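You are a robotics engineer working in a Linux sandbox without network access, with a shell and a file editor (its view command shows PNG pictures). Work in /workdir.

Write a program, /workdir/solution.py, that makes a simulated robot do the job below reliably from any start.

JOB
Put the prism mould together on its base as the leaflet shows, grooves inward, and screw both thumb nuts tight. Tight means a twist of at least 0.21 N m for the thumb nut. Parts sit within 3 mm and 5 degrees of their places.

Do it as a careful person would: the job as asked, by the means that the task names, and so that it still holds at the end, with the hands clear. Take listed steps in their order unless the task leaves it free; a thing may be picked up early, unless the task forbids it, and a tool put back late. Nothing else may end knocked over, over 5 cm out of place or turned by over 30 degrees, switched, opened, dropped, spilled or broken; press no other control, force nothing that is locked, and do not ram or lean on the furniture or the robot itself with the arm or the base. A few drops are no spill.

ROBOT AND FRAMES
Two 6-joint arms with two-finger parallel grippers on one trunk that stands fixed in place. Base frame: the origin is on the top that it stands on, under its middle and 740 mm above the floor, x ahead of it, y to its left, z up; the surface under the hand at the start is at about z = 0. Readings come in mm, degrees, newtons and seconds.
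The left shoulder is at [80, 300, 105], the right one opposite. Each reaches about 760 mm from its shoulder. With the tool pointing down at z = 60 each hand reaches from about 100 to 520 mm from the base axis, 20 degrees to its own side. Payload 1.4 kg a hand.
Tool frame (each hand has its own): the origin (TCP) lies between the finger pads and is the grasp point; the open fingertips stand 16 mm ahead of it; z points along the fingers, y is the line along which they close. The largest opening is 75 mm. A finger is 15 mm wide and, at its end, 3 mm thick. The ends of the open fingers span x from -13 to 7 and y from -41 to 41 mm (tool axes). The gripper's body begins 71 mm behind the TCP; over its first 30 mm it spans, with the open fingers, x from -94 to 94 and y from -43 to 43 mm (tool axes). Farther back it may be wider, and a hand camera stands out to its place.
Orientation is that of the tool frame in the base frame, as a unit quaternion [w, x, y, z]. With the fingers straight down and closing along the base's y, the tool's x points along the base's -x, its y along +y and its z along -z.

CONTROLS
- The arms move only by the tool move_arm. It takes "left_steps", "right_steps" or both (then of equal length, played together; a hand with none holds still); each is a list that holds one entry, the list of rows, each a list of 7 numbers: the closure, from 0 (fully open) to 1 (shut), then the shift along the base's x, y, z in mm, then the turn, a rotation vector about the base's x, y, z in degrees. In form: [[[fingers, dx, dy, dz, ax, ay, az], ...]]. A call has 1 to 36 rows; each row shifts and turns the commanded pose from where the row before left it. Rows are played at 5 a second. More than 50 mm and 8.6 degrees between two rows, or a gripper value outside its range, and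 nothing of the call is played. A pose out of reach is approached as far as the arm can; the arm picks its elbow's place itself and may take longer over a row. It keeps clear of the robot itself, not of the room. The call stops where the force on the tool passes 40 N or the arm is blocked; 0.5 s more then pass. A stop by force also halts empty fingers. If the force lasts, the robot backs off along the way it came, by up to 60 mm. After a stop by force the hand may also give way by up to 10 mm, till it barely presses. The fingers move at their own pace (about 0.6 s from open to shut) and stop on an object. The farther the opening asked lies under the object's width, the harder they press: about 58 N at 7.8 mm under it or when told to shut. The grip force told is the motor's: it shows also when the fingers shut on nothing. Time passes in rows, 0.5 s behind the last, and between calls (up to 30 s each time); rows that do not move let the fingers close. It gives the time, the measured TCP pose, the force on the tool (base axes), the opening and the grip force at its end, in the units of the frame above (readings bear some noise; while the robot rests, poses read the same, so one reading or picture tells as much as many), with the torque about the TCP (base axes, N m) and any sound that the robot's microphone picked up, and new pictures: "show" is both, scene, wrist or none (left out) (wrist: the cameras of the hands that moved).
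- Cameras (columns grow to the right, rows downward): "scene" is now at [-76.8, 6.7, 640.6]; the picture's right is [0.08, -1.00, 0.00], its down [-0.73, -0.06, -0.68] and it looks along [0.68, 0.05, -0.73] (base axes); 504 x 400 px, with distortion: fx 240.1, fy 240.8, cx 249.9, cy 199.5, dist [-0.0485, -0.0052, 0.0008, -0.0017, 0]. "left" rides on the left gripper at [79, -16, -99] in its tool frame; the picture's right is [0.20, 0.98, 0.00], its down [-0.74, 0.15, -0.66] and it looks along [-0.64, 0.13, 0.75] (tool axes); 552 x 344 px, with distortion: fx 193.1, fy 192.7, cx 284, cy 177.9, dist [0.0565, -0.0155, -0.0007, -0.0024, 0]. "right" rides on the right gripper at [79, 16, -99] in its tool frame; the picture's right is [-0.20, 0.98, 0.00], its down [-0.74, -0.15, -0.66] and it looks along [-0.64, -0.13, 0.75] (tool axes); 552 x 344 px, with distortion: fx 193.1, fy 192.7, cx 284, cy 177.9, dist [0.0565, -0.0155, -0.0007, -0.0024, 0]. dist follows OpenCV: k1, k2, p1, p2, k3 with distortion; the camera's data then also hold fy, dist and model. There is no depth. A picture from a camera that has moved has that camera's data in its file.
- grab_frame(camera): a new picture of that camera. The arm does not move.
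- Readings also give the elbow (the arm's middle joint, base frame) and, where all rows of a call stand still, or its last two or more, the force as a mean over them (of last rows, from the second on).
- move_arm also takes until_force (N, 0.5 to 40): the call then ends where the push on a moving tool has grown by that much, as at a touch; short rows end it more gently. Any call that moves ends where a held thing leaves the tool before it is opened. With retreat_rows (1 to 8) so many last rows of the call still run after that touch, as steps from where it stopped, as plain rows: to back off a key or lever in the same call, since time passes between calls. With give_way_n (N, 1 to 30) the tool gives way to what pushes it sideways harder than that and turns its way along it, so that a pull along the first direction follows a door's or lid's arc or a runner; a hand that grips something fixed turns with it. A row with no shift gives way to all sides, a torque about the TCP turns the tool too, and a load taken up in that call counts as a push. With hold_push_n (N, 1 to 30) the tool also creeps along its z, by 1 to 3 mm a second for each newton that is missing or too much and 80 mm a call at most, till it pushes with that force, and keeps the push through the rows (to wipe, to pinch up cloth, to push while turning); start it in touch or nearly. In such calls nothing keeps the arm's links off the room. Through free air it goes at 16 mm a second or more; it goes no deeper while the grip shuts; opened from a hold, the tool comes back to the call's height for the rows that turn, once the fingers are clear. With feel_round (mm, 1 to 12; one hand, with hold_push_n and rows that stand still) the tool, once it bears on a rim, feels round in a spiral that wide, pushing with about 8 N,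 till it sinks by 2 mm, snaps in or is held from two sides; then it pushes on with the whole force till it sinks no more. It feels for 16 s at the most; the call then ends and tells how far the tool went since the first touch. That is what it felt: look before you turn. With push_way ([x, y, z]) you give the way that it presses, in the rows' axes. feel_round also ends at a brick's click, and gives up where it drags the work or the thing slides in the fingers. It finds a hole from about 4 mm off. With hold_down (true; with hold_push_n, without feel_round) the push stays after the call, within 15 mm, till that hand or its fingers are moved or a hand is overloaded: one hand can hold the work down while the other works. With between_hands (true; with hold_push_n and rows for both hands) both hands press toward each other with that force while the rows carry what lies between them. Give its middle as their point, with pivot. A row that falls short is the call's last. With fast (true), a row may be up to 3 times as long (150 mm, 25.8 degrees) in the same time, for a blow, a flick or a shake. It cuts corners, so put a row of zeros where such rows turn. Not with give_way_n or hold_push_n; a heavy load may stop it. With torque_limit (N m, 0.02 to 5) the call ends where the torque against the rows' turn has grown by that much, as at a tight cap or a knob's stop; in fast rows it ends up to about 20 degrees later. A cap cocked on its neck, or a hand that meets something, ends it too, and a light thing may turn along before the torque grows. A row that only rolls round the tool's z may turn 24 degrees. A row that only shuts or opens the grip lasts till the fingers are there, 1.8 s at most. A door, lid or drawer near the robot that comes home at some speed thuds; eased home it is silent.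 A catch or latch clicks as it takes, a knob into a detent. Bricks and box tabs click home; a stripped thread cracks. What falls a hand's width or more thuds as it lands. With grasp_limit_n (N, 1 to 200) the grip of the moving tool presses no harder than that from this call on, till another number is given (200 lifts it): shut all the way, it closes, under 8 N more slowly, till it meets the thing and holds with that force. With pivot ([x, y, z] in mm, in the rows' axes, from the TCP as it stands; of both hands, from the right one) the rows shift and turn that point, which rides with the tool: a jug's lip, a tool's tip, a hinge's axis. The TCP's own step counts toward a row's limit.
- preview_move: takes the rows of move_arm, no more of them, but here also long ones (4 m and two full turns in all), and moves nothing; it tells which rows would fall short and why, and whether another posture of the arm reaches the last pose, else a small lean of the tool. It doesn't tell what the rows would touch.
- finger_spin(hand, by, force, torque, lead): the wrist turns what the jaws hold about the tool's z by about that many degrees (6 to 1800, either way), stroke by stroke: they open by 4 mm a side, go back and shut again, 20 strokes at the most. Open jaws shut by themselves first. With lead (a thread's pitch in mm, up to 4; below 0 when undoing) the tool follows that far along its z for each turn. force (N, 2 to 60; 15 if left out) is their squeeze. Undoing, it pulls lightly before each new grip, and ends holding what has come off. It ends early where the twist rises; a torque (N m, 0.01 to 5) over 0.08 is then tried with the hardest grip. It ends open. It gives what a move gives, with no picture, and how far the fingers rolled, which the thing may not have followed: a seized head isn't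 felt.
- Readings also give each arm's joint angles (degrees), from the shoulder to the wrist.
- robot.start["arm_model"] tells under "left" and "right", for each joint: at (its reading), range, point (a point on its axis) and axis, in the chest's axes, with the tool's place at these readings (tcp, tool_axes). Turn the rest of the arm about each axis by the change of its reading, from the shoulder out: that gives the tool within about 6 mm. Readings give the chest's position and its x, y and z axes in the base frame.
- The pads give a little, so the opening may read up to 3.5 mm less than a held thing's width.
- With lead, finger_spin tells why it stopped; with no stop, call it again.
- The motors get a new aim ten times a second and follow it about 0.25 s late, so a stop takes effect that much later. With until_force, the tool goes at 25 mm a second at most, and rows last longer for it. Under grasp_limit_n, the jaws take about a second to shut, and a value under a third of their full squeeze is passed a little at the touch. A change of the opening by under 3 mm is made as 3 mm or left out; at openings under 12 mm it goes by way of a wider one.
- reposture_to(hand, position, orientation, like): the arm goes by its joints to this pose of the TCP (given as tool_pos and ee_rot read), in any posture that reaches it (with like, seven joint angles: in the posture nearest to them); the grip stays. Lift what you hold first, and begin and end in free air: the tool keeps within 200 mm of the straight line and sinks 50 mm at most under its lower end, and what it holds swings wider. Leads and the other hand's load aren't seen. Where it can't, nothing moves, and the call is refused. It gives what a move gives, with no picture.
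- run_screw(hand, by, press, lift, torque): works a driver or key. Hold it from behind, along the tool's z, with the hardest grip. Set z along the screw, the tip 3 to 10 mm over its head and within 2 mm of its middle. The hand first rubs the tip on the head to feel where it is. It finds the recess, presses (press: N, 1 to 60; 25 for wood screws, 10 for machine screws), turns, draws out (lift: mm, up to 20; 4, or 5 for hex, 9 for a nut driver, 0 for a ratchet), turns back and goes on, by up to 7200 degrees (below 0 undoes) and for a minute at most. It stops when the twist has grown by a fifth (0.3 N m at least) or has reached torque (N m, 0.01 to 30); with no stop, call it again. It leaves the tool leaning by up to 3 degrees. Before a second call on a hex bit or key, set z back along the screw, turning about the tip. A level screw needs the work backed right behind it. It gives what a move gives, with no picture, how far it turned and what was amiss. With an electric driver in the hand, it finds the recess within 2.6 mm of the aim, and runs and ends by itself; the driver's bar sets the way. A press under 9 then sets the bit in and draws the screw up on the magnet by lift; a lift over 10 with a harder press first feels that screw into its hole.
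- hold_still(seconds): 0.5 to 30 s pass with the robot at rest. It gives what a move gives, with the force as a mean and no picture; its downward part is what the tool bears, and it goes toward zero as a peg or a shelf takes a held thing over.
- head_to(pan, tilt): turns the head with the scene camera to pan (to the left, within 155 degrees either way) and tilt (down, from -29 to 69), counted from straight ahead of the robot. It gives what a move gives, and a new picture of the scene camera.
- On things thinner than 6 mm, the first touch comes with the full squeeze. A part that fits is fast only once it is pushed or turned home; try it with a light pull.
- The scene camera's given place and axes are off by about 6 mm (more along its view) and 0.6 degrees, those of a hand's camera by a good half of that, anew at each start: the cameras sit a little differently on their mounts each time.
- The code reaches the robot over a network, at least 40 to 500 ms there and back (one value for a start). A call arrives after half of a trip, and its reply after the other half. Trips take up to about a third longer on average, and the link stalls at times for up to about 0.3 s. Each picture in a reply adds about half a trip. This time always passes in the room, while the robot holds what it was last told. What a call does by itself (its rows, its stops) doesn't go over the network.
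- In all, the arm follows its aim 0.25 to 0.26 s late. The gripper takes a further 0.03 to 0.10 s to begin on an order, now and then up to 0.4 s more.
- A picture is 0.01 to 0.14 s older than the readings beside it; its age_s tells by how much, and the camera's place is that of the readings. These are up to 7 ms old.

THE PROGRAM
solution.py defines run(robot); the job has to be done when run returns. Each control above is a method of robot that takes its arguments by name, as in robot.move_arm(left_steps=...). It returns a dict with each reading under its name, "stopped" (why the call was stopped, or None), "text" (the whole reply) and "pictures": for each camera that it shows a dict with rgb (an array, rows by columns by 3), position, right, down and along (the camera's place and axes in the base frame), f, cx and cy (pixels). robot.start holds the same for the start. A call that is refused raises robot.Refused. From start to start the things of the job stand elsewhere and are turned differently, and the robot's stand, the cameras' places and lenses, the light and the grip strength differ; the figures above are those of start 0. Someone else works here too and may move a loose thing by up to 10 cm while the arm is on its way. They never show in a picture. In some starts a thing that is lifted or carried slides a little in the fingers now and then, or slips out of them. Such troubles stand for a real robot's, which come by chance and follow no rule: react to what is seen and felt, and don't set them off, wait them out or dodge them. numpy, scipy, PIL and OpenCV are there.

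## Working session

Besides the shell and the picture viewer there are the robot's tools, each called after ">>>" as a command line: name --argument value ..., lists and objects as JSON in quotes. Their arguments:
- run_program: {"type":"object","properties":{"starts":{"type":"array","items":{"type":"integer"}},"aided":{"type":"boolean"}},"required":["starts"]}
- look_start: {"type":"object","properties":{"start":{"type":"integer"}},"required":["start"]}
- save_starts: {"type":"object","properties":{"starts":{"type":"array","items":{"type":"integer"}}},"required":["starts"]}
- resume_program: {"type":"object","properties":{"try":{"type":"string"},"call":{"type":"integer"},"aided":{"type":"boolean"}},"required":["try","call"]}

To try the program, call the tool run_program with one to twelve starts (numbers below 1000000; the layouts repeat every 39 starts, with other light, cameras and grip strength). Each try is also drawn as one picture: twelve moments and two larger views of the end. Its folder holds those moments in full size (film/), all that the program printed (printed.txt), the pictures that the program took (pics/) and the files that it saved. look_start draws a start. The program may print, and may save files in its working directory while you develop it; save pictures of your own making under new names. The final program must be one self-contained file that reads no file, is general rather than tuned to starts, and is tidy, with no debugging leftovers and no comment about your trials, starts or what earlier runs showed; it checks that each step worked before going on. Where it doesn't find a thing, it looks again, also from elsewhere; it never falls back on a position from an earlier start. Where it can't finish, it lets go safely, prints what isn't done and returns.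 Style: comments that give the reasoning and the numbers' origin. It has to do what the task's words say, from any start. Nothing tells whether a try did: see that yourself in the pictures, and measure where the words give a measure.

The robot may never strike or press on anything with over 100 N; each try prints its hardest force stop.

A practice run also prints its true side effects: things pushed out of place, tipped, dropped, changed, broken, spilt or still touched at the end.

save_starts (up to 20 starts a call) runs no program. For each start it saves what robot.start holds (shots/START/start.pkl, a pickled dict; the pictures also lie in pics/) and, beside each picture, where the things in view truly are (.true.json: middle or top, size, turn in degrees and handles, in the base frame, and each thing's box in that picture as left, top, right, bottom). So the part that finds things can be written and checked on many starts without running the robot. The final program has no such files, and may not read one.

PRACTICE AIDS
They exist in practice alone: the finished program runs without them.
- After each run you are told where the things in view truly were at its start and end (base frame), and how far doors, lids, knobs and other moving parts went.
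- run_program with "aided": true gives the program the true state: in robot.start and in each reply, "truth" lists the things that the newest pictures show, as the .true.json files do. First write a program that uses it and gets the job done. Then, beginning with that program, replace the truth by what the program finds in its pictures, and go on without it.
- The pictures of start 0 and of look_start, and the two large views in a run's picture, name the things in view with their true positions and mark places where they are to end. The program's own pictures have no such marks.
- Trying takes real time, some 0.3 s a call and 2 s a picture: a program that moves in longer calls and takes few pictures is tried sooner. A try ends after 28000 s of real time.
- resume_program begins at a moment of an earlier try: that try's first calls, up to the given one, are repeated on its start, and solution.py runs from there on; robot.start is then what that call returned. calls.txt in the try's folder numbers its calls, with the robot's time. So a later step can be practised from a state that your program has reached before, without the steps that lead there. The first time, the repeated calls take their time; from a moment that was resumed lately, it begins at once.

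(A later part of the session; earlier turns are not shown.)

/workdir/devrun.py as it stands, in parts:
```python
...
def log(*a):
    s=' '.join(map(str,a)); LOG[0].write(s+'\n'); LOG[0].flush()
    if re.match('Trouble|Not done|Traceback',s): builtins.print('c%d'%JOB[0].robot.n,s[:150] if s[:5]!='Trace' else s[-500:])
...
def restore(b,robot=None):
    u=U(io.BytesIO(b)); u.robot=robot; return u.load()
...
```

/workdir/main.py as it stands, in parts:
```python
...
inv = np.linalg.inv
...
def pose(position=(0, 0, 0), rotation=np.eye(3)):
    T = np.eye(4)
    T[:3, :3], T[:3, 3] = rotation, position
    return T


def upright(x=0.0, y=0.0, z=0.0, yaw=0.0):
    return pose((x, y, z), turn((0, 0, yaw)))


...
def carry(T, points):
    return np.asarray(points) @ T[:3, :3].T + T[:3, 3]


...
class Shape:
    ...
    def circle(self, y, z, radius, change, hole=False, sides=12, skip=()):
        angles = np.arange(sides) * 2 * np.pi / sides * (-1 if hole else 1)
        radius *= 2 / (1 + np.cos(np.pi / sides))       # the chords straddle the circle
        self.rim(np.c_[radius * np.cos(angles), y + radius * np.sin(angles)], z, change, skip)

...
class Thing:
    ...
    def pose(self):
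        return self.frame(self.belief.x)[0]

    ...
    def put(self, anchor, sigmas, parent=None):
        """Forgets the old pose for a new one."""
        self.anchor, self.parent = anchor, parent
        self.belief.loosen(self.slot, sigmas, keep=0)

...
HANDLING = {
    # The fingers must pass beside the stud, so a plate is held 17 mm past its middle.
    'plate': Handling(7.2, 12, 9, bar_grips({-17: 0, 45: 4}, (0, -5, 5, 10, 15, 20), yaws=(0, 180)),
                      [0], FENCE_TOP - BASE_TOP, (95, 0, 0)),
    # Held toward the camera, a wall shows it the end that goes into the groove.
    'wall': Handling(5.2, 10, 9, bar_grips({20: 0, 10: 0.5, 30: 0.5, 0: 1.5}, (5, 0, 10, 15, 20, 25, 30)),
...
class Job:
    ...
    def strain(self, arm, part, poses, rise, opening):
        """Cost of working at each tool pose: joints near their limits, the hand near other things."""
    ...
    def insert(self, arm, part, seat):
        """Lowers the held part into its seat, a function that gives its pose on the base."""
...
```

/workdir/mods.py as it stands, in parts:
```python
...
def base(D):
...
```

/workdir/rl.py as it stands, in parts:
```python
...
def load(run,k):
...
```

View /workdir/v/f175b.png

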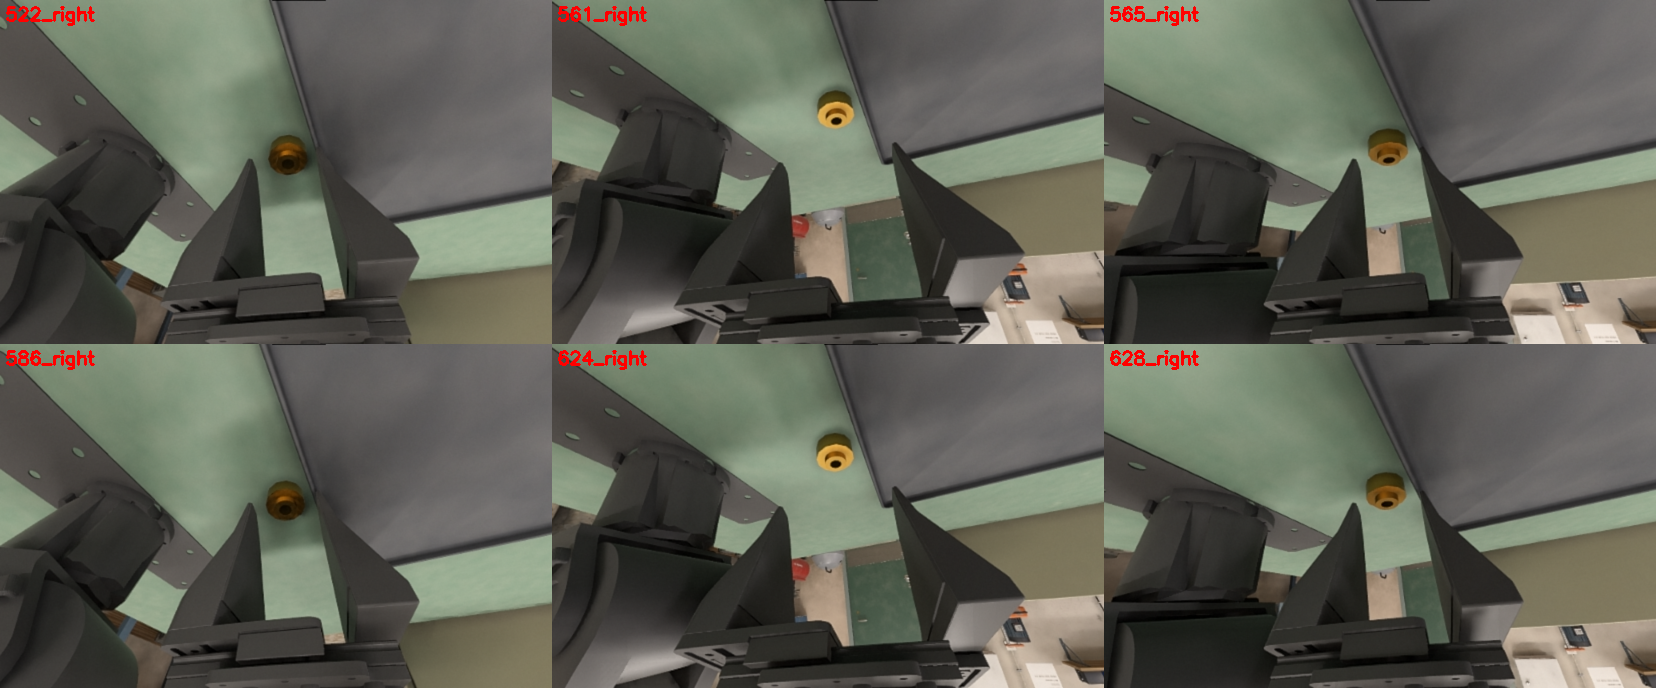

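```bash
cd /workdir; cat src/b_shapes.py; cat src/ca_search.py
```

```text
# ---------------------------------------------------------------------------- the parts' shapes
# Sizes were measured by fitting these edges to hand-camera pictures. Each part's origin is the
# middle of its underside.

BASE_SIZE = 107.5, 135.0        # half its length and width
BASE_TOP = 10.0         # thickness of the base plate
FENCE_TOP = 20.0        # top of the holders that take the end plates
WALL_HEIGHT = 40.0      # of walls and end plates alike
STUD_Y, STUD_TOP = 118.0, 102.0
PLATE_Y = 86.0          # middle of the holders' slots
GROOVES = (-75.0, -25.0, 25.0, 75.0)
HOPPER_HEIGHT, EAR_HEIGHT = 28.0, 8.0
COLLAR_HEIGHT, NUT_HEIGHT = 24.0, 16.0
THREAD, PITCH = 8.0, 1.25       # a nut slides down the stud's plain tip and has this far left to be screwed
TRAY_FLOOR = 4.0

# How a picture changes across an edge, going into the part: (brighter, greener, bluer).
ANY, BRIGHTER, DARKER = (0, 0, 0), (1, 0, 0), (-1, 0, 0)
LESS_GREEN, BLUER = (0, -1, 0), (0, 0, 1)
UP, NONE = (0, 0, 1), (0, 0, 0)


class Shape:
    """A part as points along its visible edges, and as boxes that hide what lies behind them."""
    SPACING = 2.0

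    def __init__(self, slack):
        self._rows, self.boxes = [], []
        self.slack = slack      # how far its edges may seem off, as their chamfers catch the light

    def line(self, a, b, change=ANY, inward=NONE, face=NONE, radius=0.0):
        """An edge seen only from the side of `face`; with a radius, a cylinder's outline."""
        a, b = np.array(a, float), np.array(b, float)
        n = max(1, int(round(norm(b - a) / self.SPACING)))
        edge = self._rows[-1][-1] + 1 if self._rows else 0
        for u in (np.arange(n) + 0.5) / n:
            self._rows.append([*(a + u * (b - a)), *((b - a) / n), *inward, *face, *change, radius, edge])

    def rim(self, points, z, change, skip=()):
        """The edges of a level face that lies to the left of the closed chain `points`."""
        points = np.c_[points, np.full(len(points), z)]
        for i, (a, b) in enumerate(zip(points, np.roll(points, -1, 0))):
            if i not in skip:
                self.line(a, b, change, np.cross(UP, b - a) / norm(b - a), UP)

    def rectangle(self, xs, ys, z, change, hole=False, skip=()):
        (x0, x1), (y0, y1) = sorted(xs), sorted(ys)
        self.rim([(x0, y0), (x1, y0), (x1, y1), (x0, y1)][::-1 if hole else 1], z, change, skip)

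    def circle(self, y, z, radius, change, hole=False, sides=12, skip=()):
        angles = np.arange(sides) * 2 * np.pi / sides * (-1 if hole else 1)
        radius *= 2 / (1 + np.cos(np.pi / sides))       # the chords straddle the circle
        self.rim(np.c_[radius * np.cos(angles), y + radius * np.sin(angles)], z, change, skip)

    def hoop(self, z, radius, face=NONE):
        """A round edge about the z axis, with no change expected across it."""
        points = turn(np.outer(np.arange(17) * 22.5, UP)) @ (1.01 * radius, 0, z)
            self.line(a, b, face=face)

    def foot(self, x, y, z=0.0):
        """The lower edges of a block with half sizes x and y."""
        for s in (1, -1):
            self.line((-x, s * y, z), (x, s * y, z), face=(0, s, 0))
            self.line((s * x, -y, z), (s * x, y, z), face=(s, 0, 0))

    def cylinder(self, y, z0, z1, radius):
        for r in (radius, -radius):
            self.line((0, y, z0), (0, y, z1), radius=r)

    def solid(self, xs, ys, zs):
        self.boxes.append(np.sort(np.array([xs, ys, zs], float).T, 0))

    def round_solid(self, z0, z1, radius):
        for a in (25 * RAD, 45 * RAD, 65 * RAD):
            x, y = radius * np.cos(a), radius * np.sin(a)
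            self.solid((-x, x), (-y, y), (z0, z1))

    def finish(self, period=180, lying=np.eye(4)):
        """`period` is the turn after which it looks the same from above, when it has the pose `lying`."""
        rows, self.period = np.array(self._rows), period
        self.point, self.change = carry(lying, rows[:, :3]), rows[:, 12:15]
        self.along, self.inward, self.face = (rows[:, i:i + 3] @ lying[:3, :3].T for i in (3, 6, 9))
        self.radius, self.edge = rows[:, 15], rows[:, 16].astype(int)
        self.boxes = np.sort(carry(lying, np.reshape(self.boxes, (-1, 2, 3))), 1)
        self.top = np.flatnonzero(self.point[:, 2] == self.point[0, 2])      # the rim of the face drawn first
        return self


def base_shape():
    s = Shape(0.2)
    s.rectangle((-107.1, 107.1), (-134.3, 134.3), BASE_TOP, LESS_GREEN)
    s.solid((-107.5, 107.5), (-135, 135), (0, BASE_TOP))
    for v in (1, -1):
        s.cylinder(v * STUD_Y, 12, 74, 4.0)
        s.cylinder(v * STUD_Y, 84, 100.5, 3.85)
        s.circle(v * STUD_Y, 102.4, 3.0, ANY, sides=8)
        s.solid((-2.8, 2.8), (v * STUD_Y - 2.8, v * STUD_Y + 2.8), (BASE_TOP, STUD_TOP))
        for u in (1, -1):       # a holder: inner fence, outer fence, end stop
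            s.rectangle((u * 83.6, u * 103.2), (v * 73.55, v * 78.15), FENCE_TOP, BRIGHTER)
            s.rectangle((u * 70.1, u * 103.2), (v * 94.0, v * 98.5), FENCE_TOP, BRIGHTER)
            s.rectangle((u * 96.9, u * 101.6), (v * 79.5, v * 93), FENCE_TOP, BRIGHTER, skip=(0, 2))
            for x, ys in ((84, (73, 79)), (70.5, (93, 99.5)), (96, (79, 93))):
                s.solid((u * x, u * 103.5), (v * ys[0], v * ys[1]), (BASE_TOP, FENCE_TOP))
    return s.finish()


def plate_shape():
    """The grooves are on the -y side, 11 wide and 4 deep, and flare out at the top."""
    s = Shape(0.22)
    top = [(94.8, 5.85), (-94.8, 5.85), (-94.8, -6)]
    for x in GROOVES:
        top += [(x - 6.8, -6), (x - 6.8, -1.75), (x + 6.8, -1.75), (x + 6.8, -6)]
    s.rim(top + [(94.8, -6)], WALL_HEIGHT, BRIGHTER, skip=range(3, 19, 2))
    for x, u in itertools.product(GROOVES, (1, -1)):    # a flare that faces the camera is as bright as the top
        for half, z, face in ((6.9, WALL_HEIGHT, u), (5.5, WALL_HEIGHT - 1.6, -u)):
            s.line((x + u * half, -6, z), (x + u * half, -2, z), BRIGHTER, (u, 0, 0), (face, 0, 0))
    s.solid((-95, 95), (-2, 6), (0, WALL_HEIGHT))
    s.line((-95, 6, 0), (95, 6, 0), face=(0, 1, 0))
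    lands = np.r_[-95, np.add.outer(GROOVES, (-5.4, 5.4)).ravel(), 95].reshape(-1, 2)
    for x0, x1 in lands:
        s.solid((x0, x1), (-6, 0), (0, WALL_HEIGHT - 2.5))
        s.line((x0, -6, 0), (x1, -6, 0), face=(0, -1, 0))
        for x in (x0, x1):
            s.line((x, -6, 2), (x, -6, 36), face=(0, -1, 0))
    for x in (-95, 95):
        s.line((x, 6, 2), (x, 6, 38), face=(0, 1, 0))
    return s.finish()


def wall_shape():
    s = Shape(0.35)
    s.rectangle((-82.7, 82.7), (-4.25, 4.25), WALL_HEIGHT, BRIGHTER)
    s.foot(83.5, 5)
    for x, y, _ in corners((-83.5, 83.5), (-5, 5), [0]):
        s.line((x, y, 2), (x, y, 38))
    s.solid((-83.5, 83.5), (-5, 5), (0, WALL_HEIGHT))
    return s.finish()


def fallen_bar_shape(length, thickness, chamfer, grooves=()):
    """A wall or plate on its side, with its top toward +y."""
    s, x, y = Shape(0.35), length / 2, WALL_HEIGHT / 2
    s.rectangle((chamfer - x, x - chamfer), (chamfer - y, y - chamfer), thickness, BRIGHTER)
    s.foot(x, y)
    for side in np.add.outer(grooves, (-5.5, 5.5)).ravel():
        s.line((side, 2 - y, thickness), (side, y - 2, thickness))
    s.solid((-x, x), (-y, y), (0, thickness))
    return s.finish()


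def hopper_shape():
    """A frame of 5 mm walls with two dividers along y, and an ear for each stud."""
    s = Shape(0.12)
    s.rectangle((-75, 75), (-85, 85), HOPPER_HEIGHT, BLUER)
    for xs in ((-70, -27.5), (-22.5, 22.5), (27.5, 70)):
        s.rectangle(xs, (-80, 80), HOPPER_HEIGHT, BLUER, hole=True)
    for v in (1, -1):
        s.solid((v * 70, v * 75), (-85, 85), (0, HOPPER_HEIGHT))
        s.solid((v * 22.5, v * 27.5), (-85, 85), (0, HOPPER_HEIGHT))
        s.solid((-75, 75), (v * 80, v * 85), (0, HOPPER_HEIGHT))
        s.solid((-13, 13), (v * 85, v * 130), (0, EAR_HEIGHT))
        s.circle(v * STUD_Y, EAR_HEIGHT, 4.65, BLUER, hole=True, sides=10)
        s.circle(v * STUD_Y, EAR_HEIGHT, 14, BLUER, skip=range(7, 11) if v > 0 else range(1, 5))
        s.line((v * 75, -85, 0), (v * 75, 85, 0), BLUER, (0, 0, 1), (v, 0, 0))
        for u in (1, -1):
            s.line((u * 13, v * 86, EAR_HEIGHT), (u * 13, v * 110, EAR_HEIGHT), BLUER, (-u, 0, 0), UP)
            s.line((u * 13, v * 85, 0), (u * 75, v * 85, 0), BLUER, (0, 0, 1), (0, v, 0))
    return s.finish()


def ring_shape(radius, bore, height, hub=0.0):
    """A collar, or a nut, whose wide head stands on a hub that can't be seen from above."""
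    s = Shape(0.15)
    s.circle(0, height, radius, BRIGHTER, sides=16)
    s.circle(0, height, bore, BRIGHTER, hole=True, sides=10)
    if not hub:
        s.cylinder(0, 1, height - 1, radius)
    for a in np.arange(16) * 22.5:
        out, side, up = turn((0, 0, a)).T
        s.line(radius * (0.99 * out - 0.2 * side) + hub * up, radius * (0.99 * out + 0.2 * side) + hub * up, face=out)
    s.round_solid(hub, height, radius)
    return s.finish(1)


def toppled_ring_shape(kind, period, bore, *steps):
    """A ring that lies on its side or head. Each step is a cylinder: lower end, upper end, radius."""
    s = Shape(0.15)
    s.hoop(0, bore, (0, 0, -1))
    s.hoop(steps[-1][1], bore, UP)
    for z0, z1, radius in steps:
        s.hoop(z0, radius)
        s.hoop(z1, radius)
        s.cylinder(0, z0, z1, radius)
        s.round_solid(z0, z1, radius)
    return s.finish(period, TOPPLED[kind])


# The other ways in which a dropped part can come to lie, each with the part's own frame in the level one.
TOPPLED = {
    'fallen wall': pose((0, -20, 5), turn((-90, 0, 0))),
    'supine plate': pose((0, -20, 6), turn((-90, 0, 0))),       # grooves up
    'prone plate': pose((0, -20, 6), turn((-90, 0, 0))) @ upright(yaw=180),
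    'fallen collar': pose((-12, 0, 11), turn((0, 90, 0))),
    'fallen nut': pose((-10.6, 0, 13.8), turn((0, 90, 0))),
    'upturned nut': pose((0, 0, NUT_HEIGHT), turn((0, 180, 0))),
}
NUT_STEPS = (0, 5.15, 7.2), (5.15, NUT_HEIGHT, 13.8)
SHAPES = {
    'base': base_shape(), 'plate': plate_shape(), 'wall': wall_shape(), 'hopper': hopper_shape(),
    'collar': ring_shape(11.0, 4.55, COLLAR_HEIGHT), 'nut': ring_shape(13.8, 4.2, NUT_HEIGHT, 5.15),
    'fallen wall': fallen_bar_shape(167, 10, 0.75),
    'supine plate': fallen_bar_shape(190, 12, 0.2, GROOVES), 'prone plate': fallen_bar_shape(190, 12, 0.2),
    'fallen collar': toppled_ring_shape('fallen collar', 180, 4.55, (0, COLLAR_HEIGHT, 11.0)),
    'fallen nut': toppled_ring_shape('fallen nut', 360, 4.2, *NUT_STEPS),
    'upturned nut': toppled_ring_shape('upturned nut', 1, 4.2, *NUT_STEPS),
}


def role(kind):
    """A fallen wall is a wall all the same."""
    return kind.split()[-1]


# A finger is a wedge. In tool axes, with y counted outward from its pad: the chain of its outer
# front edge from the tip back, and the edge of the pad that lies away from the camera.
FINGER_FRONT = np.array([(6.35, 3.03, 13.42), (6.63, 7.5, -12.37), (6.8, 24.98, -54.55), (6.35, 25.22, -61.87)])
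FINGER_BACK = np.array([(-8.18, -0.34, 11.34), (-56.4, 2.63, -42.4)])
FINGER_TIP = np.array([8.17, -0.31, 14.53])
FULL_OPENING = 75.0
HEEL = corners((-94, -60), (-45, 45), (-47, -70))       # behind the fingers, where the camera can't see it


def finger_shape(camera_side):
    """The outline of the fully open fingers; it shows the filter where the camera sits."""
    s = Shape(0.0)
    for v in (1, -1):
        tip, *front, back0, back1 = (np.vstack([FINGER_TIP, FINGER_FRONT, FINGER_BACK])
                                     + (0, FULL_OPENING / 2, 0)) * (1, v, 1)
        for a, b in list(zip(front, front[1:]))[:3 if v == camera_side else 2]:
            s.line(a + 0.1 * (b - a), a + 0.87 * (b - a), DARKER, (0, -v, 0))
        s.line(back0 + 0.05 * (back1 - back0), back0 + 0.7 * (back1 - back0), DARKER, (0, v, 0))
        s.line(tip, front[0], DARKER, (0, 0, -1))
    return s.finish()


def gripper_pieces(opening):
    """Convex pieces that enclose the fingers, their carriages and the gripper's body."""
    w = opening / 2
    pieces = [corners((-94, -6), (-45, 45), (-70, -95)), corners((-70, 7), (-w - 26, w + 26), (-61, -72))]
    for v in (1, -1):
        tip, knee, shoulder, root = (corners((7, back), (v * w, v * (w + thick)), [z]) for back, thick, z in
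                                     ((-8, 3, 16), (-29, 7.5, -12), (-66, 25, -54), (-70, 25, -62)))
        pieces += [np.vstack([tip, knee]), np.vstack([knee, shoulder, root])]
    return pieces



# ---------------------------------------------------------------------------- finding parts

# A part's top as pictures show it: the change across its rim, the score that its rim gets at least,
# and, as logarithms of ratios to the table's green, its least brightness and its range of red over blue.
Looks = namedtuple('Looks', 'count change score brightness tint')
LOOKS = {
    'base': Looks(1, (0, -2, 0), 0.55, -0.45, (-0.12, 0.12)),
    'hopper': Looks(1, (1, 0, 1), 0.6, -0.6, (-0.9, -0.25)),
    'plate': Looks(2, (0.7, 0, -0.7), 0.7, -0.45, (0.13, 0.4)),
    'wall': Looks(4, (0.7, 0, 0), 0.78, -0.1, (-0.15, 0.13)),
    'nut': Looks(2, (0.5, 0, -0.7), 0.7, -0.5, (0.45, 1.5)),
    'collar': Looks(2, (0.5, 0, 0), 0.8, 0.25, (-0.15, 0.2)),
}
RINGS = 'collar', 'nut'


class Search:
    """Looks all over the table, in one view, for parts whose places are unknown."""
    CELL = 2.0

    def __init__(self, view):
        self.view = view
        self.X, self.Y = np.meshgrid(np.arange(20, 540, self.CELL), np.arange(-560, 580, self.CELL))     # what the arms can reach
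        rgb, free = self.plan(0)
        r, g, b = (rgb[free] + 1.0).T
        self.table = np.median(rgb[free][(g * g > 1.22 * r * b) & (g > 60)], 0)

    def cover(self, things):
        """What a known part fills in the picture is no other part.

        Others may stand on the base, but from as low as a hand its rim would pass for a wall.
        """
        for thing in things:
            for box in thing.shape.boxes[int(thing.kind == 'base' and self.view.camera.parent is None):]:
                self.view.block(carry(inv(self.view.camera.pose) @ thing.pose, corners(*box.T)), 1)

    def explain(self, things):
        """The edges of known parts are no other part's, though one may lie across them."""
        for u, v in self.view.marks(things, self.view.belief.x, spacing=1.0).pixel.round().astype(int):
            self.view.blocked[v - 1:v + 2, u - 1:u + 2] = 1

    def sample(self, points):
        """The picture's colours at a grid of world points, and which of these points are in view."""
        pixels = self.view.project(carry(inv(self.view.camera.pose), points))
        return cv2.remap(self.view.rgb, pixels.astype(np.float32), None, cv2.INTER_LINEAR), self.view.free(pixels)

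    def plan(self, height):
        """The picture as it would be from straight above, if all things were that high."""
        return self.sample(np.dstack([self.X, self.Y, np.full_like(self.X, height)]))

    def compare(self, rgb):
        """Brightness and tint (see LOOKS) of colours, and whether they are about as green as the table."""
        r, g, b = np.moveaxis(np.log((rgb + 1.0) / self.table), -1, 0)
        return (r + g + b) / 3, r - b, (2 * g - r - b > -0.12) & (np.abs(r - b) < 0.3)

    def around(self, shape, T, inset):
        """Compares the colours at a distance inside the rim of a part's top (negative: outside)."""
        return self.compare(self.sample(carry(T, shape.point[shape.top] + inset * shape.inward[shape.top])[None])[0])

    def outlines(self, shape, change, floor=TRAY_FLOOR / 2):
        """Yields the scores and poses at which the rim of a shape's top shows in the plan, best first."""
        rim = shape.top[::1 + len(shape.top) // 70]
        points, reach = shape.point[rim], norm(shape.point[rim, :2], axis=1).max()
        rgb, free = self.plan(points[0, 2] + floor)
        maps, pad = EdgeMaps(channels_of(rgb), ~free, other=0), int(reach / self.CELL) + 2
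        # What is hidden counts as a third of an edge, so a part may be hidden in part but not wholly.
        maps = [np.pad(np.where(free, maps[(sector, *change)], 0.33), pad) for sector in range(16)]
        best, yaws = np.zeros((2, *free.shape))
        for yaw in np.arange(0, shape.period, 5 / reach / RAD):     # steps that move its ends by 5 mm
            R, score = turn((0, 0, yaw)), 0
            for (u, v, _), k in zip(np.round(points @ R.T / self.CELL).astype(int) + pad, sectors(shape.inward[rim] @ R.T)):
                score += maps[k][v:v + free.shape[0], u:u + free.shape[1]]
            yaws[score > best], best = yaw, np.maximum(score, best)
        smooth = cv2.GaussianBlur(best, (0, 0), 1)       # has its peaks in the middle of flat tops
        while True:
            k = np.unravel_index(smooth.argmax(), smooth.shape)
            T = upright(self.X[k], self.Y[k], floor, yaws[k])
            yield best[k] / len(rim), T
            away = np.abs(carry(inv(T), np.dstack([self.X, self.Y, self.X])))[..., :2]
            smooth[(away < np.abs(points[:, :2]).max(0) + 10).all(2)] = 0

    def find(self, kind, least=None):
        """Yields the poses of parts of this kind, the clearest first, on the table or in a tray."""
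        shape, looks = SHAPES[kind], LOOKS[role(kind)]
        for score, T in itertools.islice(self.outlines(shape, looks.change), 25):
            brightness, tint, _ = map(np.median, self.around(shape, T, 2.5))
            beside, _, green = self.around(shape, T, -12)
            if (score > (least or looks.score) and brightness > looks.brightness and looks.tint[0] < tint < looks.tint[1]
                    and np.percentile(beside, 70) < 0.3):        # brighter than that is the leaflet's paper
                yield upright(*T[:2, 3], 0 if kind == 'base' or green.mean() > 0.6 else TRAY_FLOOR, yaw_of(T))

    def leads(self, name):
        """Yields spots where there is something roughly like a dropped part, which is worth a closer look."""
        for kind in {'wall': ['fallen wall'], 'plate': ['prone plate']}.get(name, []) + [name]:
            for T in itertools.islice(self.find(kind, 0.45), 2):
                yield T[:2, 3]

    def candidates(self, name, middle):
        """Yields kinds and poses in which a dropped part may lie near `middle`, on anything up to the studs' tips."""
        looks, reach = LOOKS[name], 140 + SHAPES[name].point[:, :2].max()
        self.X, self.Y = np.meshgrid(*np.add.outer(middle, np.arange(-reach, reach, self.CELL)))
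        for kind in SHAPES:
            if role(kind) == name:
                shape, found = SHAPES[name if name in RINGS else kind], []      # any way up, a ring is about round
                for floor in range(4, 90, 16):
                    for score, T in itertools.islice(self.outlines(shape, looks.change, floor), 3):
                        brightness, tint, _ = map(np.median, self.around(shape, T, 2.5))
                        if brightness > looks.brightness - 0.55 and looks.tint[0] < tint < looks.tint[1]:       # a slope is darker
                            found.append((score, T))
                yaws = range(0, SHAPES[kind].period, 30) if name in RINGS else (0, 180) if kind == 'plate' else [0]
                for (_, T), yaw in itertools.product(sorted(found, key=lambda f: -f[0])[:2 if name in RINGS else 5], yaws):
                    yield kind, T @ upright(yaw=yaw)

    def bare_spots(self):
        """Yields a row of spots between the arms, each with the bare room round it, up to 40 mm.

        Nearer than 120 mm to the mast, the robot won't let a hand go.
        """
        room = self.CELL * cv2.distanceTransform(cv2.medianBlur(np.uint8(self.compare(self.plan(0)[0])[2]), 5), cv2.DIST_L2, 3)
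        room = np.minimum(room, 40)
        for y in range(-100, 101, 20):
            worth = room - 0.3 * np.abs(self.X - 150) - 99 * (self.X < 120) - 99 * (self.Y != y)
            k = np.unravel_index(worth.argmax(), worth.shape)
            yield upright(self.X[k], y), room[k]
```

```bash
cd /workdir; cat mock.py | head -60; echo ----; cat replay.py | head -50; echo ----; cat droptest.py; ls shots | tr '\n' ' '; cat build.sh tidy.py
```

```text
"""dry run against a crude robot, to catch slips of the pen"""
import main,pickle,numpy as np,devrun,os,sys,json
from main import *
S=sys.argv[1] if len(sys.argv)>1 else '19'
st=pickle.load(open(f'shots/{S}/start.pkl','rb'))
pk=pickle.load(open(f'runs/017_start{S}/parked.pkl','rb'))
class R:
    Refused=RuntimeError
    def __init__(s):
        s.start=dict(st); s.start['pictures']=dict(st['pictures'],scene=pk[0][1]); s.arms={n:Arm(s,n,Belief()) for n in('left','right')}; s.q={n:a.reading for n,a in s.arms.items()}; s.w={n:75 for n in s.q}; s.tw=0
    def reply(s):
        r=dict(s.start); r.update(stopped=None,text='')
        for n,a in s.arms.items():
            rd=(s.q[n]+Arm.FLEX*a.aim)/(1+Arm.FLEX); T=a.forward(rd)[0][0]; q=np.insert(rd,2,0); x,y,z,w=Rotation.from_matrix(T[:3,:3]).as_quat()
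            r[n+'_tool_pos']=T[:3,3]; r[n+'_ee_rot']=[w,x,y,z]; r[n+'_joint angles']=q.tolist(); r[n+'_grip_width']=s.w[n]; r[n+'_torque']=[0,0,s.tw]
        return r
    def grab_frame(s,camera): return s.reply()
    def move_arm(s,show=None,**k):
        for n,a in s.arms.items():
            rows=k.get(n+'_steps',[[]])[0]
            if rows: s.tw=s.tw+.15 if len(rows)==2 and abs(rows[0][6])>1 else 0
            for row in rows:
                a.aim=a.inverse(nudge(a.forward(a.aim)[0][0],np.array(row[1:]))[None])[0]
                A=devrun.JOB[0].arms[n=='right']; mid=a.aim-A.middle(s.q[n])[0]+A.band[:,0]; f=np.array(Arm.FRICTION)
                s.q[n]=np.clip(s.q[n],mid-f,mid+f); s.w[n]=max(75*(1-row[0]),W[0])
        return s.reply()
W=[0]
_g=Job.grasp
def grasp(self,arm,part,*a): W[0]=HANDLING[part.kind].width; _g(self,arm,part,*a)
Job.grasp=grasp
def correct(s,g,j=(),**k):
    for t in sum(g,[]): t.match=1
    return sum(g,[])
View.correct=correct
_f=View.face
View.face=lambda s,t: _f(s,t) if s.camera.parent is None else False
os.makedirs('/tmp/m',exist_ok=True); os.chdir('/tmp/m'); devrun.go(R())
----
"""approximate offline replay of an undebugged try from its saved pictures"""
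import sys,glob,json,pickle,os,builtins
sys.path.insert(0,'/workdir')
import devrun, main; from main import *; from dv import *
run,dev=sys.argv[1:3]; nsteps=int(sys.argv[3]) if len(sys.argv)>3 else 2
files=[f for f in sorted(glob.glob(f'/workdir/runs/{run}/pics/*.json')) if not os.path.basename(f).startswith('000') and 'true' not in f]
def pic(f):
    d=json.load(open(f)); d['rgb']=cv2.imread(f[:-4]+'png')[...,::-1].copy(); return d
class Done(Exception): pass
class R:
    Refused=EOFError; n=0; t=0; truth=None
    def grab_frame(s,camera):
        f=files.pop(0); assert 'scene' in f,f
        return dict(pictures=dict(scene=pic(f)))
r=R()
job=devrun.restore(pickle.load(open(f'/workdir/runs/{dev}/looks/step_0.pkl','rb'))['job'],r)
os.makedirs('/tmp/rp/looks',exist_ok=True); os.chdir('/tmp/rp'); devrun.LOG[0]=open('dev.txt','w'); devrun.JOB[0]=job
def reply(arm,q,opening):
    T=arm.forward(q)[0][0]; *xyz,w=Rotation.from_matrix(T[:3,:3]).as_quat(); n=arm.name
    return {n+'_tool_pos':T[:3,3],n+'_ee_rot':[w,*xyz],n+'_joint angles':np.insert(q,2,0),n+'_grip_width':opening,n+'_force':[0,0,0],n+'_grip_force':0,n+'_torque':[0,0,0]}
def opening(arm):
    if arm.closure==1: return 11.7
    return 75*(1-arm.closure)
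def send(self,aims,rest=1,**o):
    if len(aims): self.aim=aims[-1]; self.take_in(reply(self,self.aim-self.middle(self.aim)[0],opening(self)))
    else: self.take_in(reply(self,self.reading,opening(self)))
    return True
def picture(self):
    f=files.pop(0)
    if self.name not in f: raise Done(f)
    p=pic(f); r.n=int(os.path.basename(f)[:3])
    T=camera_pose(p)@inv(self.camera.anchor); q=self.inverse(T[None])[0]; q[5]=(q[5]+180)%360-180
    if np.abs(q-self.aim+self.middle(q)[0]).max()>1.5 or self.held: self.aim=q+self.middle(q)[0]
    self.take_in(reply(self,q,opening(self))); return p
Arm.send=send; Arm.picture=picture; Arm.learn_band=lambda *a:None
SCRIPT=[[32,34,-52,-55,59,70,-84,-86],[109,112,125,-138,-141,144,151,-159,-161,164,174,185,-193,-195]]
def insert(self,arm,part,seat):
    how=HANDLING[part.kind]; jolts={self.base:PUSHED,part:SLID}; goal=lambda: self.base.pose@seat()
    self.belief.loosen(part.slot,(0.7,0.1,0.7,0.2,0.7,0.1))
    for i,k in enumerate(SCRIPT.pop(0)):
        if i==0: self.travel(arm,self.over(arm,self.base.pose@upright(15,-12*np.sign(seat()[1,3]))@seat(),how.entry+28))
        if i==1: arm.move(self.over(arm,goal(),how.entry+7),speed=40)
        if k<0:
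            self.belief.loosen(self.base.slot,(0.3,0.3,0,0,0,0.1)); self.belief.loosen(part.slot,(0.3,0.1,0.3,0.3,0.5,0.2))
        self.see(arm,jolts)
        main.print('  PIC',k,step_between(goal(),part.pose),'ends',self.heights(part,goal()),'local',step_between(inv(arm.pose)@part.pose*0+part.anchor,part.local),'base',self.base.pose[:2,3])
    self.belief.loosen(self.base.slot,(0.5,0.5,0,0,0,0.2))
    self.let_go(arm); part.put(seat(),PLAY,self.base)
    self.see(arm,{self.base:PUSHED,part:SHIFTED})
    main.print('  PLACED',step_between(goal(),part.pose),'ends',self.heights(part,goal()),part.match)
----
from devrun import *
import main,random
def truthline(job,k): return [(t['centre'],t.get('yaw'),t.get('tilt')) for t in job.robot.truth or [] if t['name'].split()[-1]==k]
_hunt=Job.hunt; C=[0]
def hunt(job,view,part):
    C[0]+=1
    pickle.dump(dict(job=snapshot(job),arm=view.camera.parent.name,rgb=cv2.imencode('.png',view.rgb)[1],focal=view.focal,centre=view.centre,dist=view.dist,truth=job.robot.truth,part=job.parts.index(part)),open('looks/hunt%d.pkl'%C[0],'wb'))
    r=_hunt(job,view,part); view.last=lastfit(view,[part]); cv2.imwrite('looks/hunt%d.jpg'%C[0],draw(view,2)[...,::-1],[1,90])
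    log('   HUNT',C[0],r,truthline(job,role(part.kind))); return r
Job.hunt=hunt
ARM=[None]
_insert=Job.insert
def insert(job,*a):
    DROP[0],ARM[0]=ARM[0],None
    try: return _insert(job,*a)
    finally: DROP[0]=None
Job.insert=insert
def dropping(job,step,rows):
    ARM[0]=rows; n=job.robot.n
    job.persist(partial(job.place,step)); builtins.print('done',step,'c%d-%d'%(n,job.robot.n))
def tumble(job,step,rng):
    part=job.select(step); job.doubtful.add(part); plan=min((job.choose(a,part) for a in job.arms),key=lambda p:p.cost); arm=plan.arm
    job.hover(part,plan); job.pick(part,plan)
    spot=job.beside(arm,rng.uniform(-45,-20),rng.uniform(190,230))@upright(yaw=rng.uniform(-80,80))
    T=spot@grip(0,0,62,0,0); job.travel(arm,T); arm.move(spot@grip(0,0,62,0,62)); arm.set_opening(50); arm.set_opening(0)
    def act():
        if arm.opening<5 and arm.held: raise Trouble('tumbled')
        p=job.select(step); job.doubtful.add(p); job.fetch(p,step); job.recover(); job.placed[step]=p; p.hand_over(job.base,np.zeros(6)); job.doubtful.discard(p)
    job.persist(act); builtins.print('done',step,'c%d'%job.robot.n)
def body(job):
    rng=random.Random(seed(job)+SEED); typ=TYPES.get(seed(job),9); log('TYPE',typ,seed(job))
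    if typ==9: return job.assemble()
    P=lambda s: job.persist(partial(job.place,s)); D=lambda s: dropping(job,s,rng.randint(2,28)); S=STEPS
    try:
        if typ==0: D(S[0]); D(S[1]); D(S[2])
        if typ==1: P(S[0]); P(S[1]); D(S[2]); D(S[3]); D(S[4]); D(S[5])
        if typ==2:
            job.survey()
            for s in (S[7],S[9],S[8],S[10]): tumble(job,s,rng)
        if typ==3:
            for s in S[:6]: P(s)
            for s in S[6:10]: D(s)
        if typ==4:
            for s in S[:6]: P(s)
            D(S[6])
    except Trouble as e: log('Not done',e)
    job.recover(); job.park(*job.arms)
TYPES={}; SEED=0
def assign(d):
    for s,t in d.items():
        st=pickle.load(open('/workdir/shots/%d/start.pkl'%s,'rb')); p=st['left_tool_pos']+st['right_tool_pos']
        TYPES[int(sum(abs(a)*10*(i+1) for i,a in enumerate(p)))]=t
0 1 10 11 12 13 14 15 16 17 18 19 2 20 21 22 23 24 25 26 27 28 29 3 30 31 32 33 34 35 36 37 38 4 5 6 7 8 9 cd /workdir/src && cat $(LC_ALL=C ls *.py) > /workdir/main.py
import re
out=[]
for l in open('/workdir/main.py').read().split('\n'):
    s=l.strip()
    if s.startswith('print(') and not re.match(r"print\(f?'(Trouble|Not done|Done)",s):
        if 'TIGHT' in s: out.append(l[:len(l)-len(l.lstrip())]+'self.end_stroke(arm, nut, start)')
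        continue
    if s.startswith('self.last =') or s.endswith('# dev'): continue
    out.append(l)
t='\n'.join(out)
t=re.sub(r'\n{4,}','\n\n\n',t)
t=re.sub(r'\n+(# -{60})',r'\n\n\n\1',t)
compile(t,'s','exec')
open('/workdir/solution.py','w').write(t)
```

>>> save_starts --starts '[175]'

```text
shots/175: start.pkl, pics/000_scene.true.json, pics/000_right.true.json, pics/000_left.true.json
```

```bash
cd /workdir; cat > t59.py <<'E'
import pickle,main,numpy as np
from main import *
np.set_printoptions(linewidth=250,suppress=True,precision=0)
class R:
    start=pickle.load(open('shots/175/start.pkl','rb'))
job=Job(R()); arm=job.right; nut=[p for p in job.parts if p.kind=='nut'][0]
nut.kind='upturned nut'; nut.put(upright(185,-327),np.zeros(6)); job.lost.discard(nut)
how=HANDLING[nut.kind]
print('turns',list(how.turns))
for hold,c in how.grips:
    poses=np.array([nut.pose@upright(yaw=y)@hold for y in how.turns])
    print(c, np.minimum(job.strain(arm,nut,poses,55,43.5),99))
    print('  closing dir',np.degrees(np.arctan2(poses[:,1,1],poses[:,0,1]))%180)
E
python t59.py; cat shots/175/pics/000_scene.true.json | python -c "
import json,sys
for t in json.load(sys.stdin): print(t)" | cut -c1-250
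```

```text
turns [0, 10, 20, 30, 40, 50, 60, 70, 80, 90, 100, 110, 120, 130, 140, 150, 160, 170, 180, 190, 200, 210, 220, 230, 240, 250, 260, 270, 280, 290, 300, 310, 320, 330, 340, 350]
0 [99. 99. 99. 99. 99. 99. 99. 99. 99. 76. 33. 73. 99. 99. 99. 99. 99. 99. 99. 99. 99. 99. 96. 56. 21. 99. 99. 99. 99. 99. 99. 99. 99. 99. 99. 99.]
  closing dir [ 90. 100. 110. 120. 130. 140. 150. 160. 170. 180.  10.  20.  30.  40.  50.  60.  70.  80.  90. 100. 110. 120. 130. 140. 150. 160. 170.   0.  10.  20.  30.  40.  50.  60.  70.  80.]
0 [ 1.  1.  1.  0.  0.  0.  0.  0.  2.  4. 29. 56. 80. 99. 99. 99. 99. 99. 99. 99. 99. 92. 70. 45. 17.  3.  1.  0.  0.  0.  0.  0.  0.  1.  1.  1.]
  closing dir [ 90. 100. 110. 120. 130. 140. 150. 160. 170.   0.  10.  20.  30.  40.  50.  60.  70.  80.  90. 100. 110. 120. 130. 140. 150. 160. 170. 180.  10.  20.  30.  40.  50.  60.  70.  80.]
3 [99. 99. 99. 99. 99. 99. 99. 15.  4. 18. 45. 71. 96. 99. 99. 99. 99. 99. 99. 99. 99. 99. 85. 59. 33.  7.  3. 60. 99. 99. 99. 99. 99. 99. 99. 99.]
  closing dir [ 90. 100. 110. 120. 130. 140. 150. 160. 170. 180.  10.  20.  30.  40.  50.  60.  70.  80.  90. 100. 110. 120. 130. 140. 150. 160. 170.   0.  10.  20.  30.  40.  50.  60.  70.  80.]
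3 [40. 38. 23.  4.  1.  0.  1.  3.  4. 13. 27. 41. 54. 66. 77. 99. 99. 99. 99. 95. 72. 60. 48. 35. 21.  7.  3.  2.  1.  0.  0.  0.  0.  2.  8. 30.]
  closing dir [ 90. 100. 110. 120. 130. 140. 150. 160. 170.   0.  10.  20.  30.  40.  50.  60.  70.  80.  90. 100. 110. 120. 130. 140. 150. 160. 170. 180.  10.  20.  30.  40.  50.  60.  70.  80.]
8 [99. 99. 83. 33. 10.  9.  9.  8.  8.  7.  7.  8.  8. 99. 99. 99. 99. 99. 99. 99. 99. 76.  8.  7.  7.  7.  8.  8.  9. 10. 10. 11. 11. 48. 97. 99.]
  closing dir [ 90. 100. 110. 120. 130. 140. 150. 160. 170.   0.  10.  20.  30.  40.  50.  60.  70.  80.  90. 100. 110. 120. 130. 140. 150. 160. 170. 180.  10.  20.  30.  40.  50.  60.  70.  80.]
10 [99. 99. 99. 76.  8.  7.  7.  7.  8.  8.  9. 10. 10. 11. 11. 48. 97. 99. 99. 99. 83. 33. 10.  9.  9.  8.  8.  7.  7.  8.  8. 99. 99. 99. 99. 99.]
  closing dir [ 90. 100. 110. 120. 130. 140. 150. 160. 170. 180.  10.  20.  30.  40.  50.  60.  70.  80.  90. 100. 110. 120. 130. 140. 150. 160. 170.   0.  10.  20.  30.  40.  50.  60.  70.  80.]
time_s
things
```

```bash
cd /workdir; cat src/c_vision.py | sed -n 1,140p
```

```text
# ---------------------------------------------------------------------------- the filter

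class Belief:
    """Mean and covariance of everything that is not known exactly."""

    def __init__(self):
        self.x, self.P = np.zeros(0), np.zeros((0, 0))

    def add(self, sigmas):
        n, k = len(self.x), len(sigmas)
        self.x, self.P = np.r_[self.x, np.zeros(k)], np.pad(self.P, (0, k))
        self.loosen(slice(n, n + k), sigmas)
        return slice(n, n + k)

    def loosen(self, slot, sigmas, keep=1.0):
        """Keeps that share of what is known about `slot` and adds new doubt."""
        self.x[slot] *= keep
        self.P[slot, :] *= keep
        self.P[:, slot] *= keep
        self.P[slot, slot] += np.diag(np.square(sigmas))

    def posterior(self, H, weight, value):
        """Mean and covariance if H @ (x - self.x) were measured as `value`."""
        HW = H.T * weight
        P = np.linalg.solve(np.eye(len(self.x)) + self.P @ (HW @ H), self.P)
        return self.x + P @ (HW @ value), (P + P.T) / 2


class Thing:
    """A part or camera with an uncertain pose in its parent: the world (None), a hand or the base."""

    def __init__(self, belief, kind, anchor, sigmas, parent=None, shape=None):
        self.belief, self.kind, self.anchor, self.parent = belief, kind, anchor, parent
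        self.own_shape = shape
        self.slot = belief.add(sigmas)
        self.match, self.marks = 0.0, 0     # how well and with how many points the last picture showed it

    def frame(self, x):
        """Its pose in the world for state x, and how that moves with x (as a twist at the origin)."""
        above, G = self.parent.frame(x) if self.parent else (np.eye(4), np.zeros((6, len(x))))
        T = above @ nudge(self.anchor, x[self.slot])
        G[:, self.slot] += twist_map(T[:3, 3], above[:3, :3])
        return T, G

    @property
    def pose(self):
        return self.frame(self.belief.x)[0]

    @property
    def shape(self):
        return self.own_shape or SHAPES[self.kind]

    @property
    def enough(self):
        """The share of its edges that a picture must show. Less will do in a hand, which feels that it is there."""
        return 0.3 if isinstance(self.parent, Arm) else 0.45

    @property
    def local(self):
        return nudge(self.anchor, self.belief.x[self.slot])

    def put(self, anchor, sigmas, parent=None):
        """Forgets the old pose for a new one."""
        self.anchor, self.parent = anchor, parent
        self.belief.loosen(self.slot, sigmas, keep=0)

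    def hand_over(self, parent, sigmas):
        """Lets it ride with a new parent from here on, keeping what is known of their relation."""
        b = self.belief
        T, G = self.frame(b.x)
        above, G_above = parent.frame(b.x) if parent else (np.eye(4), 0)
        F = np.eye(len(b.x))
        F[self.slot] = inv(twist_map(T[:3, 3], above[:3, :3])) @ (G - G_above)
        b.P, b.x[self.slot] = F @ b.P @ F.T, 0
        self.anchor, self.parent = inv(above) @ T, parent
        b.loosen(self.slot, sigmas)

    def loosen_along(self, way=NONE, about=NONE):
        """Adds doubt of one sigma in a single motion: a shift, and a turn about its parent's origin."""
        step = np.r_[way + np.cross(about, self.local[:3, 3]) * RAD, about]
        self.belief.P[self.slot, self.slot] += np.outer(step, step)

    def constrain(self, local, sigmas):
        """Tells the filter that contact holds it at this pose in its parent, to within `sigmas`."""
        b = self.belief
        b.x, b.P = b.posterior(np.eye(len(b.x))[self.slot], np.power(sigmas, -2.0), step_between(self.local, local))


# ---------------------------------------------------------------------------- matching edges

def hidden_by(boxes, eye, points):
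    """Which points lie behind one of the boxes (shrunk a little, so that their own edges show)."""
    rays = points - eye
    rays = 1 / np.where(np.abs(rays) < 1e-9, 1e-9, rays)[:, None]
    t0, t1 = (boxes[:, 0] + 0.45 - eye) * rays, (boxes[:, 1] - 0.45 - eye) * rays
    enter, leave = np.minimum(t0, t1).max(2), np.maximum(t0, t1).min(2)
    return ((enter < leave) & (enter < 1) & (leave > 0)).any(1)


def channels_of(rgb):
    r, g, b = cv2.split(cv2.GaussianBlur(rgb.astype(np.float32), (0, 0), 0.5))
    return np.dstack([(r + g + b) / 3, 2 * g - r - b, b - r])


def edge_strength(gradient, change, other=0.35):
    """The expected change counts in full; any other change counts less, since light varies."""
    size = norm(gradient, axis=-1)
    return np.where(change.any(-1), np.maximum((gradient * change).sum(-1), other * size), size)


class EdgeMaps(dict):
    """By (sector, *change): a map, 0 to 1, of the edges whose normal points into that sixteenth of the circle."""

    def __init__(self, channels, blocked, other=0.35):
        smooth = cv2.GaussianBlur(channels, (0, 0), 0.8)
        self.du, self.dv, self.blocked = cv2.Sobel(smooth, -1, 1, 0) / 4, cv2.Sobel(smooth, -1, 0, 1) / 4, blocked
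        self.other = other

    def __missing__(self, key):
        sector, *change = key
        c, s = np.float32([np.cos(sector * np.pi / 8), np.sin(sector * np.pi / 8)])
        across, along = c * self.du + s * self.dv, c * self.dv - s * self.du
        clear = np.maximum(edge_strength(across, np.float32(change), self.other) - norm(along, axis=2), 0)
        self[key] = cv2.dilate(clear ** 2 / (clear ** 2 + 50) * (self.blocked == 0), np.ones((3, 3)))
        return self[key]


def sectors(normals):
    return np.round(np.arctan2(normals[:, 1], normals[:, 0]) / (np.pi / 8)).astype(int) % 16


class Marks:
    """The edge points that a picture should show: owner, edge, world point, pixel, normal, change."""

    def __init__(self, **columns):
        self.__dict__.update(columns)

    def __len__(self):
        return len(self.owner)
```

```bash
cd /workdir; for d in runs/*/; do [ -f $d/log.pkl ] && [ -f $d/dev.txt ] && echo -n "$(basename $d):$(grep -c '^STEP' $d/dev.txt):$(grep -c TIGHT $d/dev.txt) "; done; echo; grep -h "left the tool" runs/03[49]*/printed.txt | cut -c1-90; grep -c "" runs/039*/calls.txt
```

```text
019_start15:11:0 019_start19:9:0 019_start22:12:3 019_start35:11:5 020_start39:11:4 020_start40:11:4 020_start41:12:4 020_start42:11:3 020_start43:12:4 020_start44:12:3 020_start45:11:4 020_start46:12:3 022_start0:2:0 022_start1:10:0 022_start3:10:0 022_start42:11:0 023_start0:6:0 023_start1:6:0 023_start3:8:0 023_start42:7:0 024_start48:6:0 024_start49:15:4 024_start50:10:0 024_start51:13:4 024_start52:13:4 024_start53:11:4 024_start54:12:5 024_start55:12:4 024_start56:13:3 024_start57:17:0 025_start10:0:0 025_start11:4:0 025_start13:4:0 025_start14:7:0 025_start16:9:0 025_start18:8:0 025_start2:0:0 025_start4:3:0 025_start5:4:0 025_start6:0:0 025_start7:3:0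 025_start9:4:0 026_start10:3:0 026_start11:3:0 026_start13:0:0 026_start14:0:0 026_start16:0:0 026_start18:0:0 026_start2:1:0 026_start4:1:0 026_start5:1:0 026_start6:1:0 026_start7:3:0 026_start9:3:0 027_start20:6:0 027_start23:6:0 027_start25:6:0 027_start27:12:0 027_start29:18:0 027_start31:17:0 027_start32:10:0 027_start33:19:0 027_start34:18:0 027_start36:21:0 028_start27:2:0 028_start29:19:0 028_start31:11:0 028_start34:18:0 028_start36:14:0 028_start58:18:0 028_start59:12:3 028_start60:11:3 028_start61:13:4 028_start62:13:5 028_start63:11:3 029_start19:0:0 030_start19:0:0 031_start64:11:5 031_start65:18:3 031_start66:11:4 031_start67:11:5 031_start68:12:4 031_start69:12:3 031_start70:11:4 031_start71:11:4 031_start72:12:5 031_start73:12:3 031_start74:11:4 031_start97:15:4 032_start15:0:0 033_start75:11:4 033_start76:11:4 033_start77:11:5 033_start78:11:4 033_start79:11:3 033_start80:12:4 033_start81:13:4 033_start82:11:4 033_start83:12:4 033_start84:12:5 033_start85:11:4 033_start86:11:5 035_start89:2:0 038_start68:5:0 038_start87:4:0 038_start89:4:0 038_start93:5:0 
Trouble: stopped in row 6 (left hand): the held thing left the tool; the commanded pose is
Trouble: stopped in row 10 (right hand): the held thing left the tool; the commanded pose 
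Trouble: stopped in row 6 (left hand): the held thing left the tool; the commanded pose is
Trouble: stopped in row 5 (left hand): the held thing left the tool; the commanded pose is
Trouble: stopped in row 6 (left hand): the held thing left the tool; the commanded pose is
Trouble: stopped in row 5 (right hand): the held thing left the tool; the commanded pose i
runs/039_start101/calls.txt:912
runs/039_start102/calls.txt:656
runs/039_start103/calls.txt:684
runs/039_start105/calls.txt:771
runs/039_start106/calls.txt:656
runs/039_start107/calls.txt:841
runs/039_start108/calls.txt:767
runs/039_start128/calls.txt:684
runs/039_start175/calls.txt:589
runs/039_start96/calls.txt:837
runs/039_start98/calls.txt:706
runs/039_start99/calls.txt:696
```

```bash
cd /workdir; cat > t60.py <<'E'
import pickle,glob,numpy as np,sys
sys.path.insert(0,'.')
import devrun
from main import *
import cv2
tot=np.zeros(3); ims=[]
for d in sorted(glob.glob(sys.argv[1] if len(sys.argv)>1 else 'runs/03[13]_start*')):
    try: L=pickle.load(open(d+'/log.pkl','rb'))
    except Exception: continue
    f=sorted(glob.glob(d+'/looks/step_*.pkl'),key=lambda s:int(s.split('_')[-1][:-4]))
    if len(f)<12: continue
    job=devrun.restore(pickle.load(open(f[-1],'rb'))['job']); B=job.base.pose
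    prev=None; n=over=0; im=np.full((330,500,3),255,np.uint8)
    px=lambda p:(int(250-p[1]/2),int(310-p[0]/2))
    cv2.polylines(im,[np.array([px(p) for p in carry(B,np.array([(75,85,0),(75,-85,0),(-75,-85,0),(-75,85,0)]))])],1,(255,0,0),2)
    for k,kw,r in L:
        if k=='move_arm' and prev:
            name=[a for a in kw if a.endswith('_steps')][0]; h=name[:-6]; rows=np.array(kw[name][0])
            if rows[0,0]==1 and 17<prev[h+'_grip_width']<30 and np.abs(rows[:,1:4]).sum()>15:
                P=np.array(prev[h+'_tool_pos'])+np.cumsum(rows[:,1:4],0); loc=carry(inv(B),P)
                o=(np.abs(loc[:,0])<80)&(np.abs(loc[:,1])<90); n+=len(rows); over+=o.sum()
                for p,q in zip(P,o): cv2.circle(im,px(p),2,(0,0,255) if q else (0,150,0) if h=='left' else (0,0,0),-1)
        if 'left_tool_pos' in r: prev=r
    print(d,n,over); tot+=(n,over,1); cv2.putText(im,d[5:],(5,20),0,0.6,0,1); ims.append(im)
print(tot)
ims=ims[:12]
while len(ims)%3: ims.append(ims[0]*0+255)
cv2.imwrite('v/carry.png',np.vstack([np.hstack(ims[i:i+3]) for i in range(0,len(ims),3)]))
E
python t60.py
```

```text
Traceback (most recent call last):
  File "/workdir/t60.py", line 24, in <module>
    print(d,n,over); tot+=(n,over,1); cv2.putText(im,d[5:],(5,20),0,0.6,0,1); ims.append(im)
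    ~~~~~^^^^^^^^^^
  File "/workdir/devrun.py", line 7, in log
    s=' '.join(map(str,a)); LOG[0].write(s+'\n'); LOG[0].flush()
                            ^^^^^^^^^^^^
AttributeError: 'NoneType' object has no attribute 'write'
```

View /workdir/v/carry.png

```text
The path /workdir/v/carry.png does not exist. Please provide a valid path.
```

```bash
cd /workdir; sed -i 's/^import cv2$/import cv2\nfrom builtins import print/' t60.py; python t60.py
```

```text
runs/031_start64 944 12
runs/031_start65 951 11
runs/031_start66 993 11
runs/031_start67 857 5
runs/031_start68 937 7
runs/031_start69 941 10
runs/031_start70 977 8
runs/031_start71 966 5
runs/031_start72 967 5
runs/031_start73 906 7
runs/031_start74 941 12
runs/031_start97 959 4
runs/033_start75 970 9
runs/033_start76 863 13
runs/033_start77 951 10
runs/033_start78 981 6
runs/033_start79 908 11
runs/033_start80 893 10
runs/033_start81 907 11
runs/033_start82 919 6
runs/033_start83 1153 8
runs/033_start84 1019 5
runs/033_start85 844 12
runs/033_start86 959 8
[22706.   206.    24.]
```

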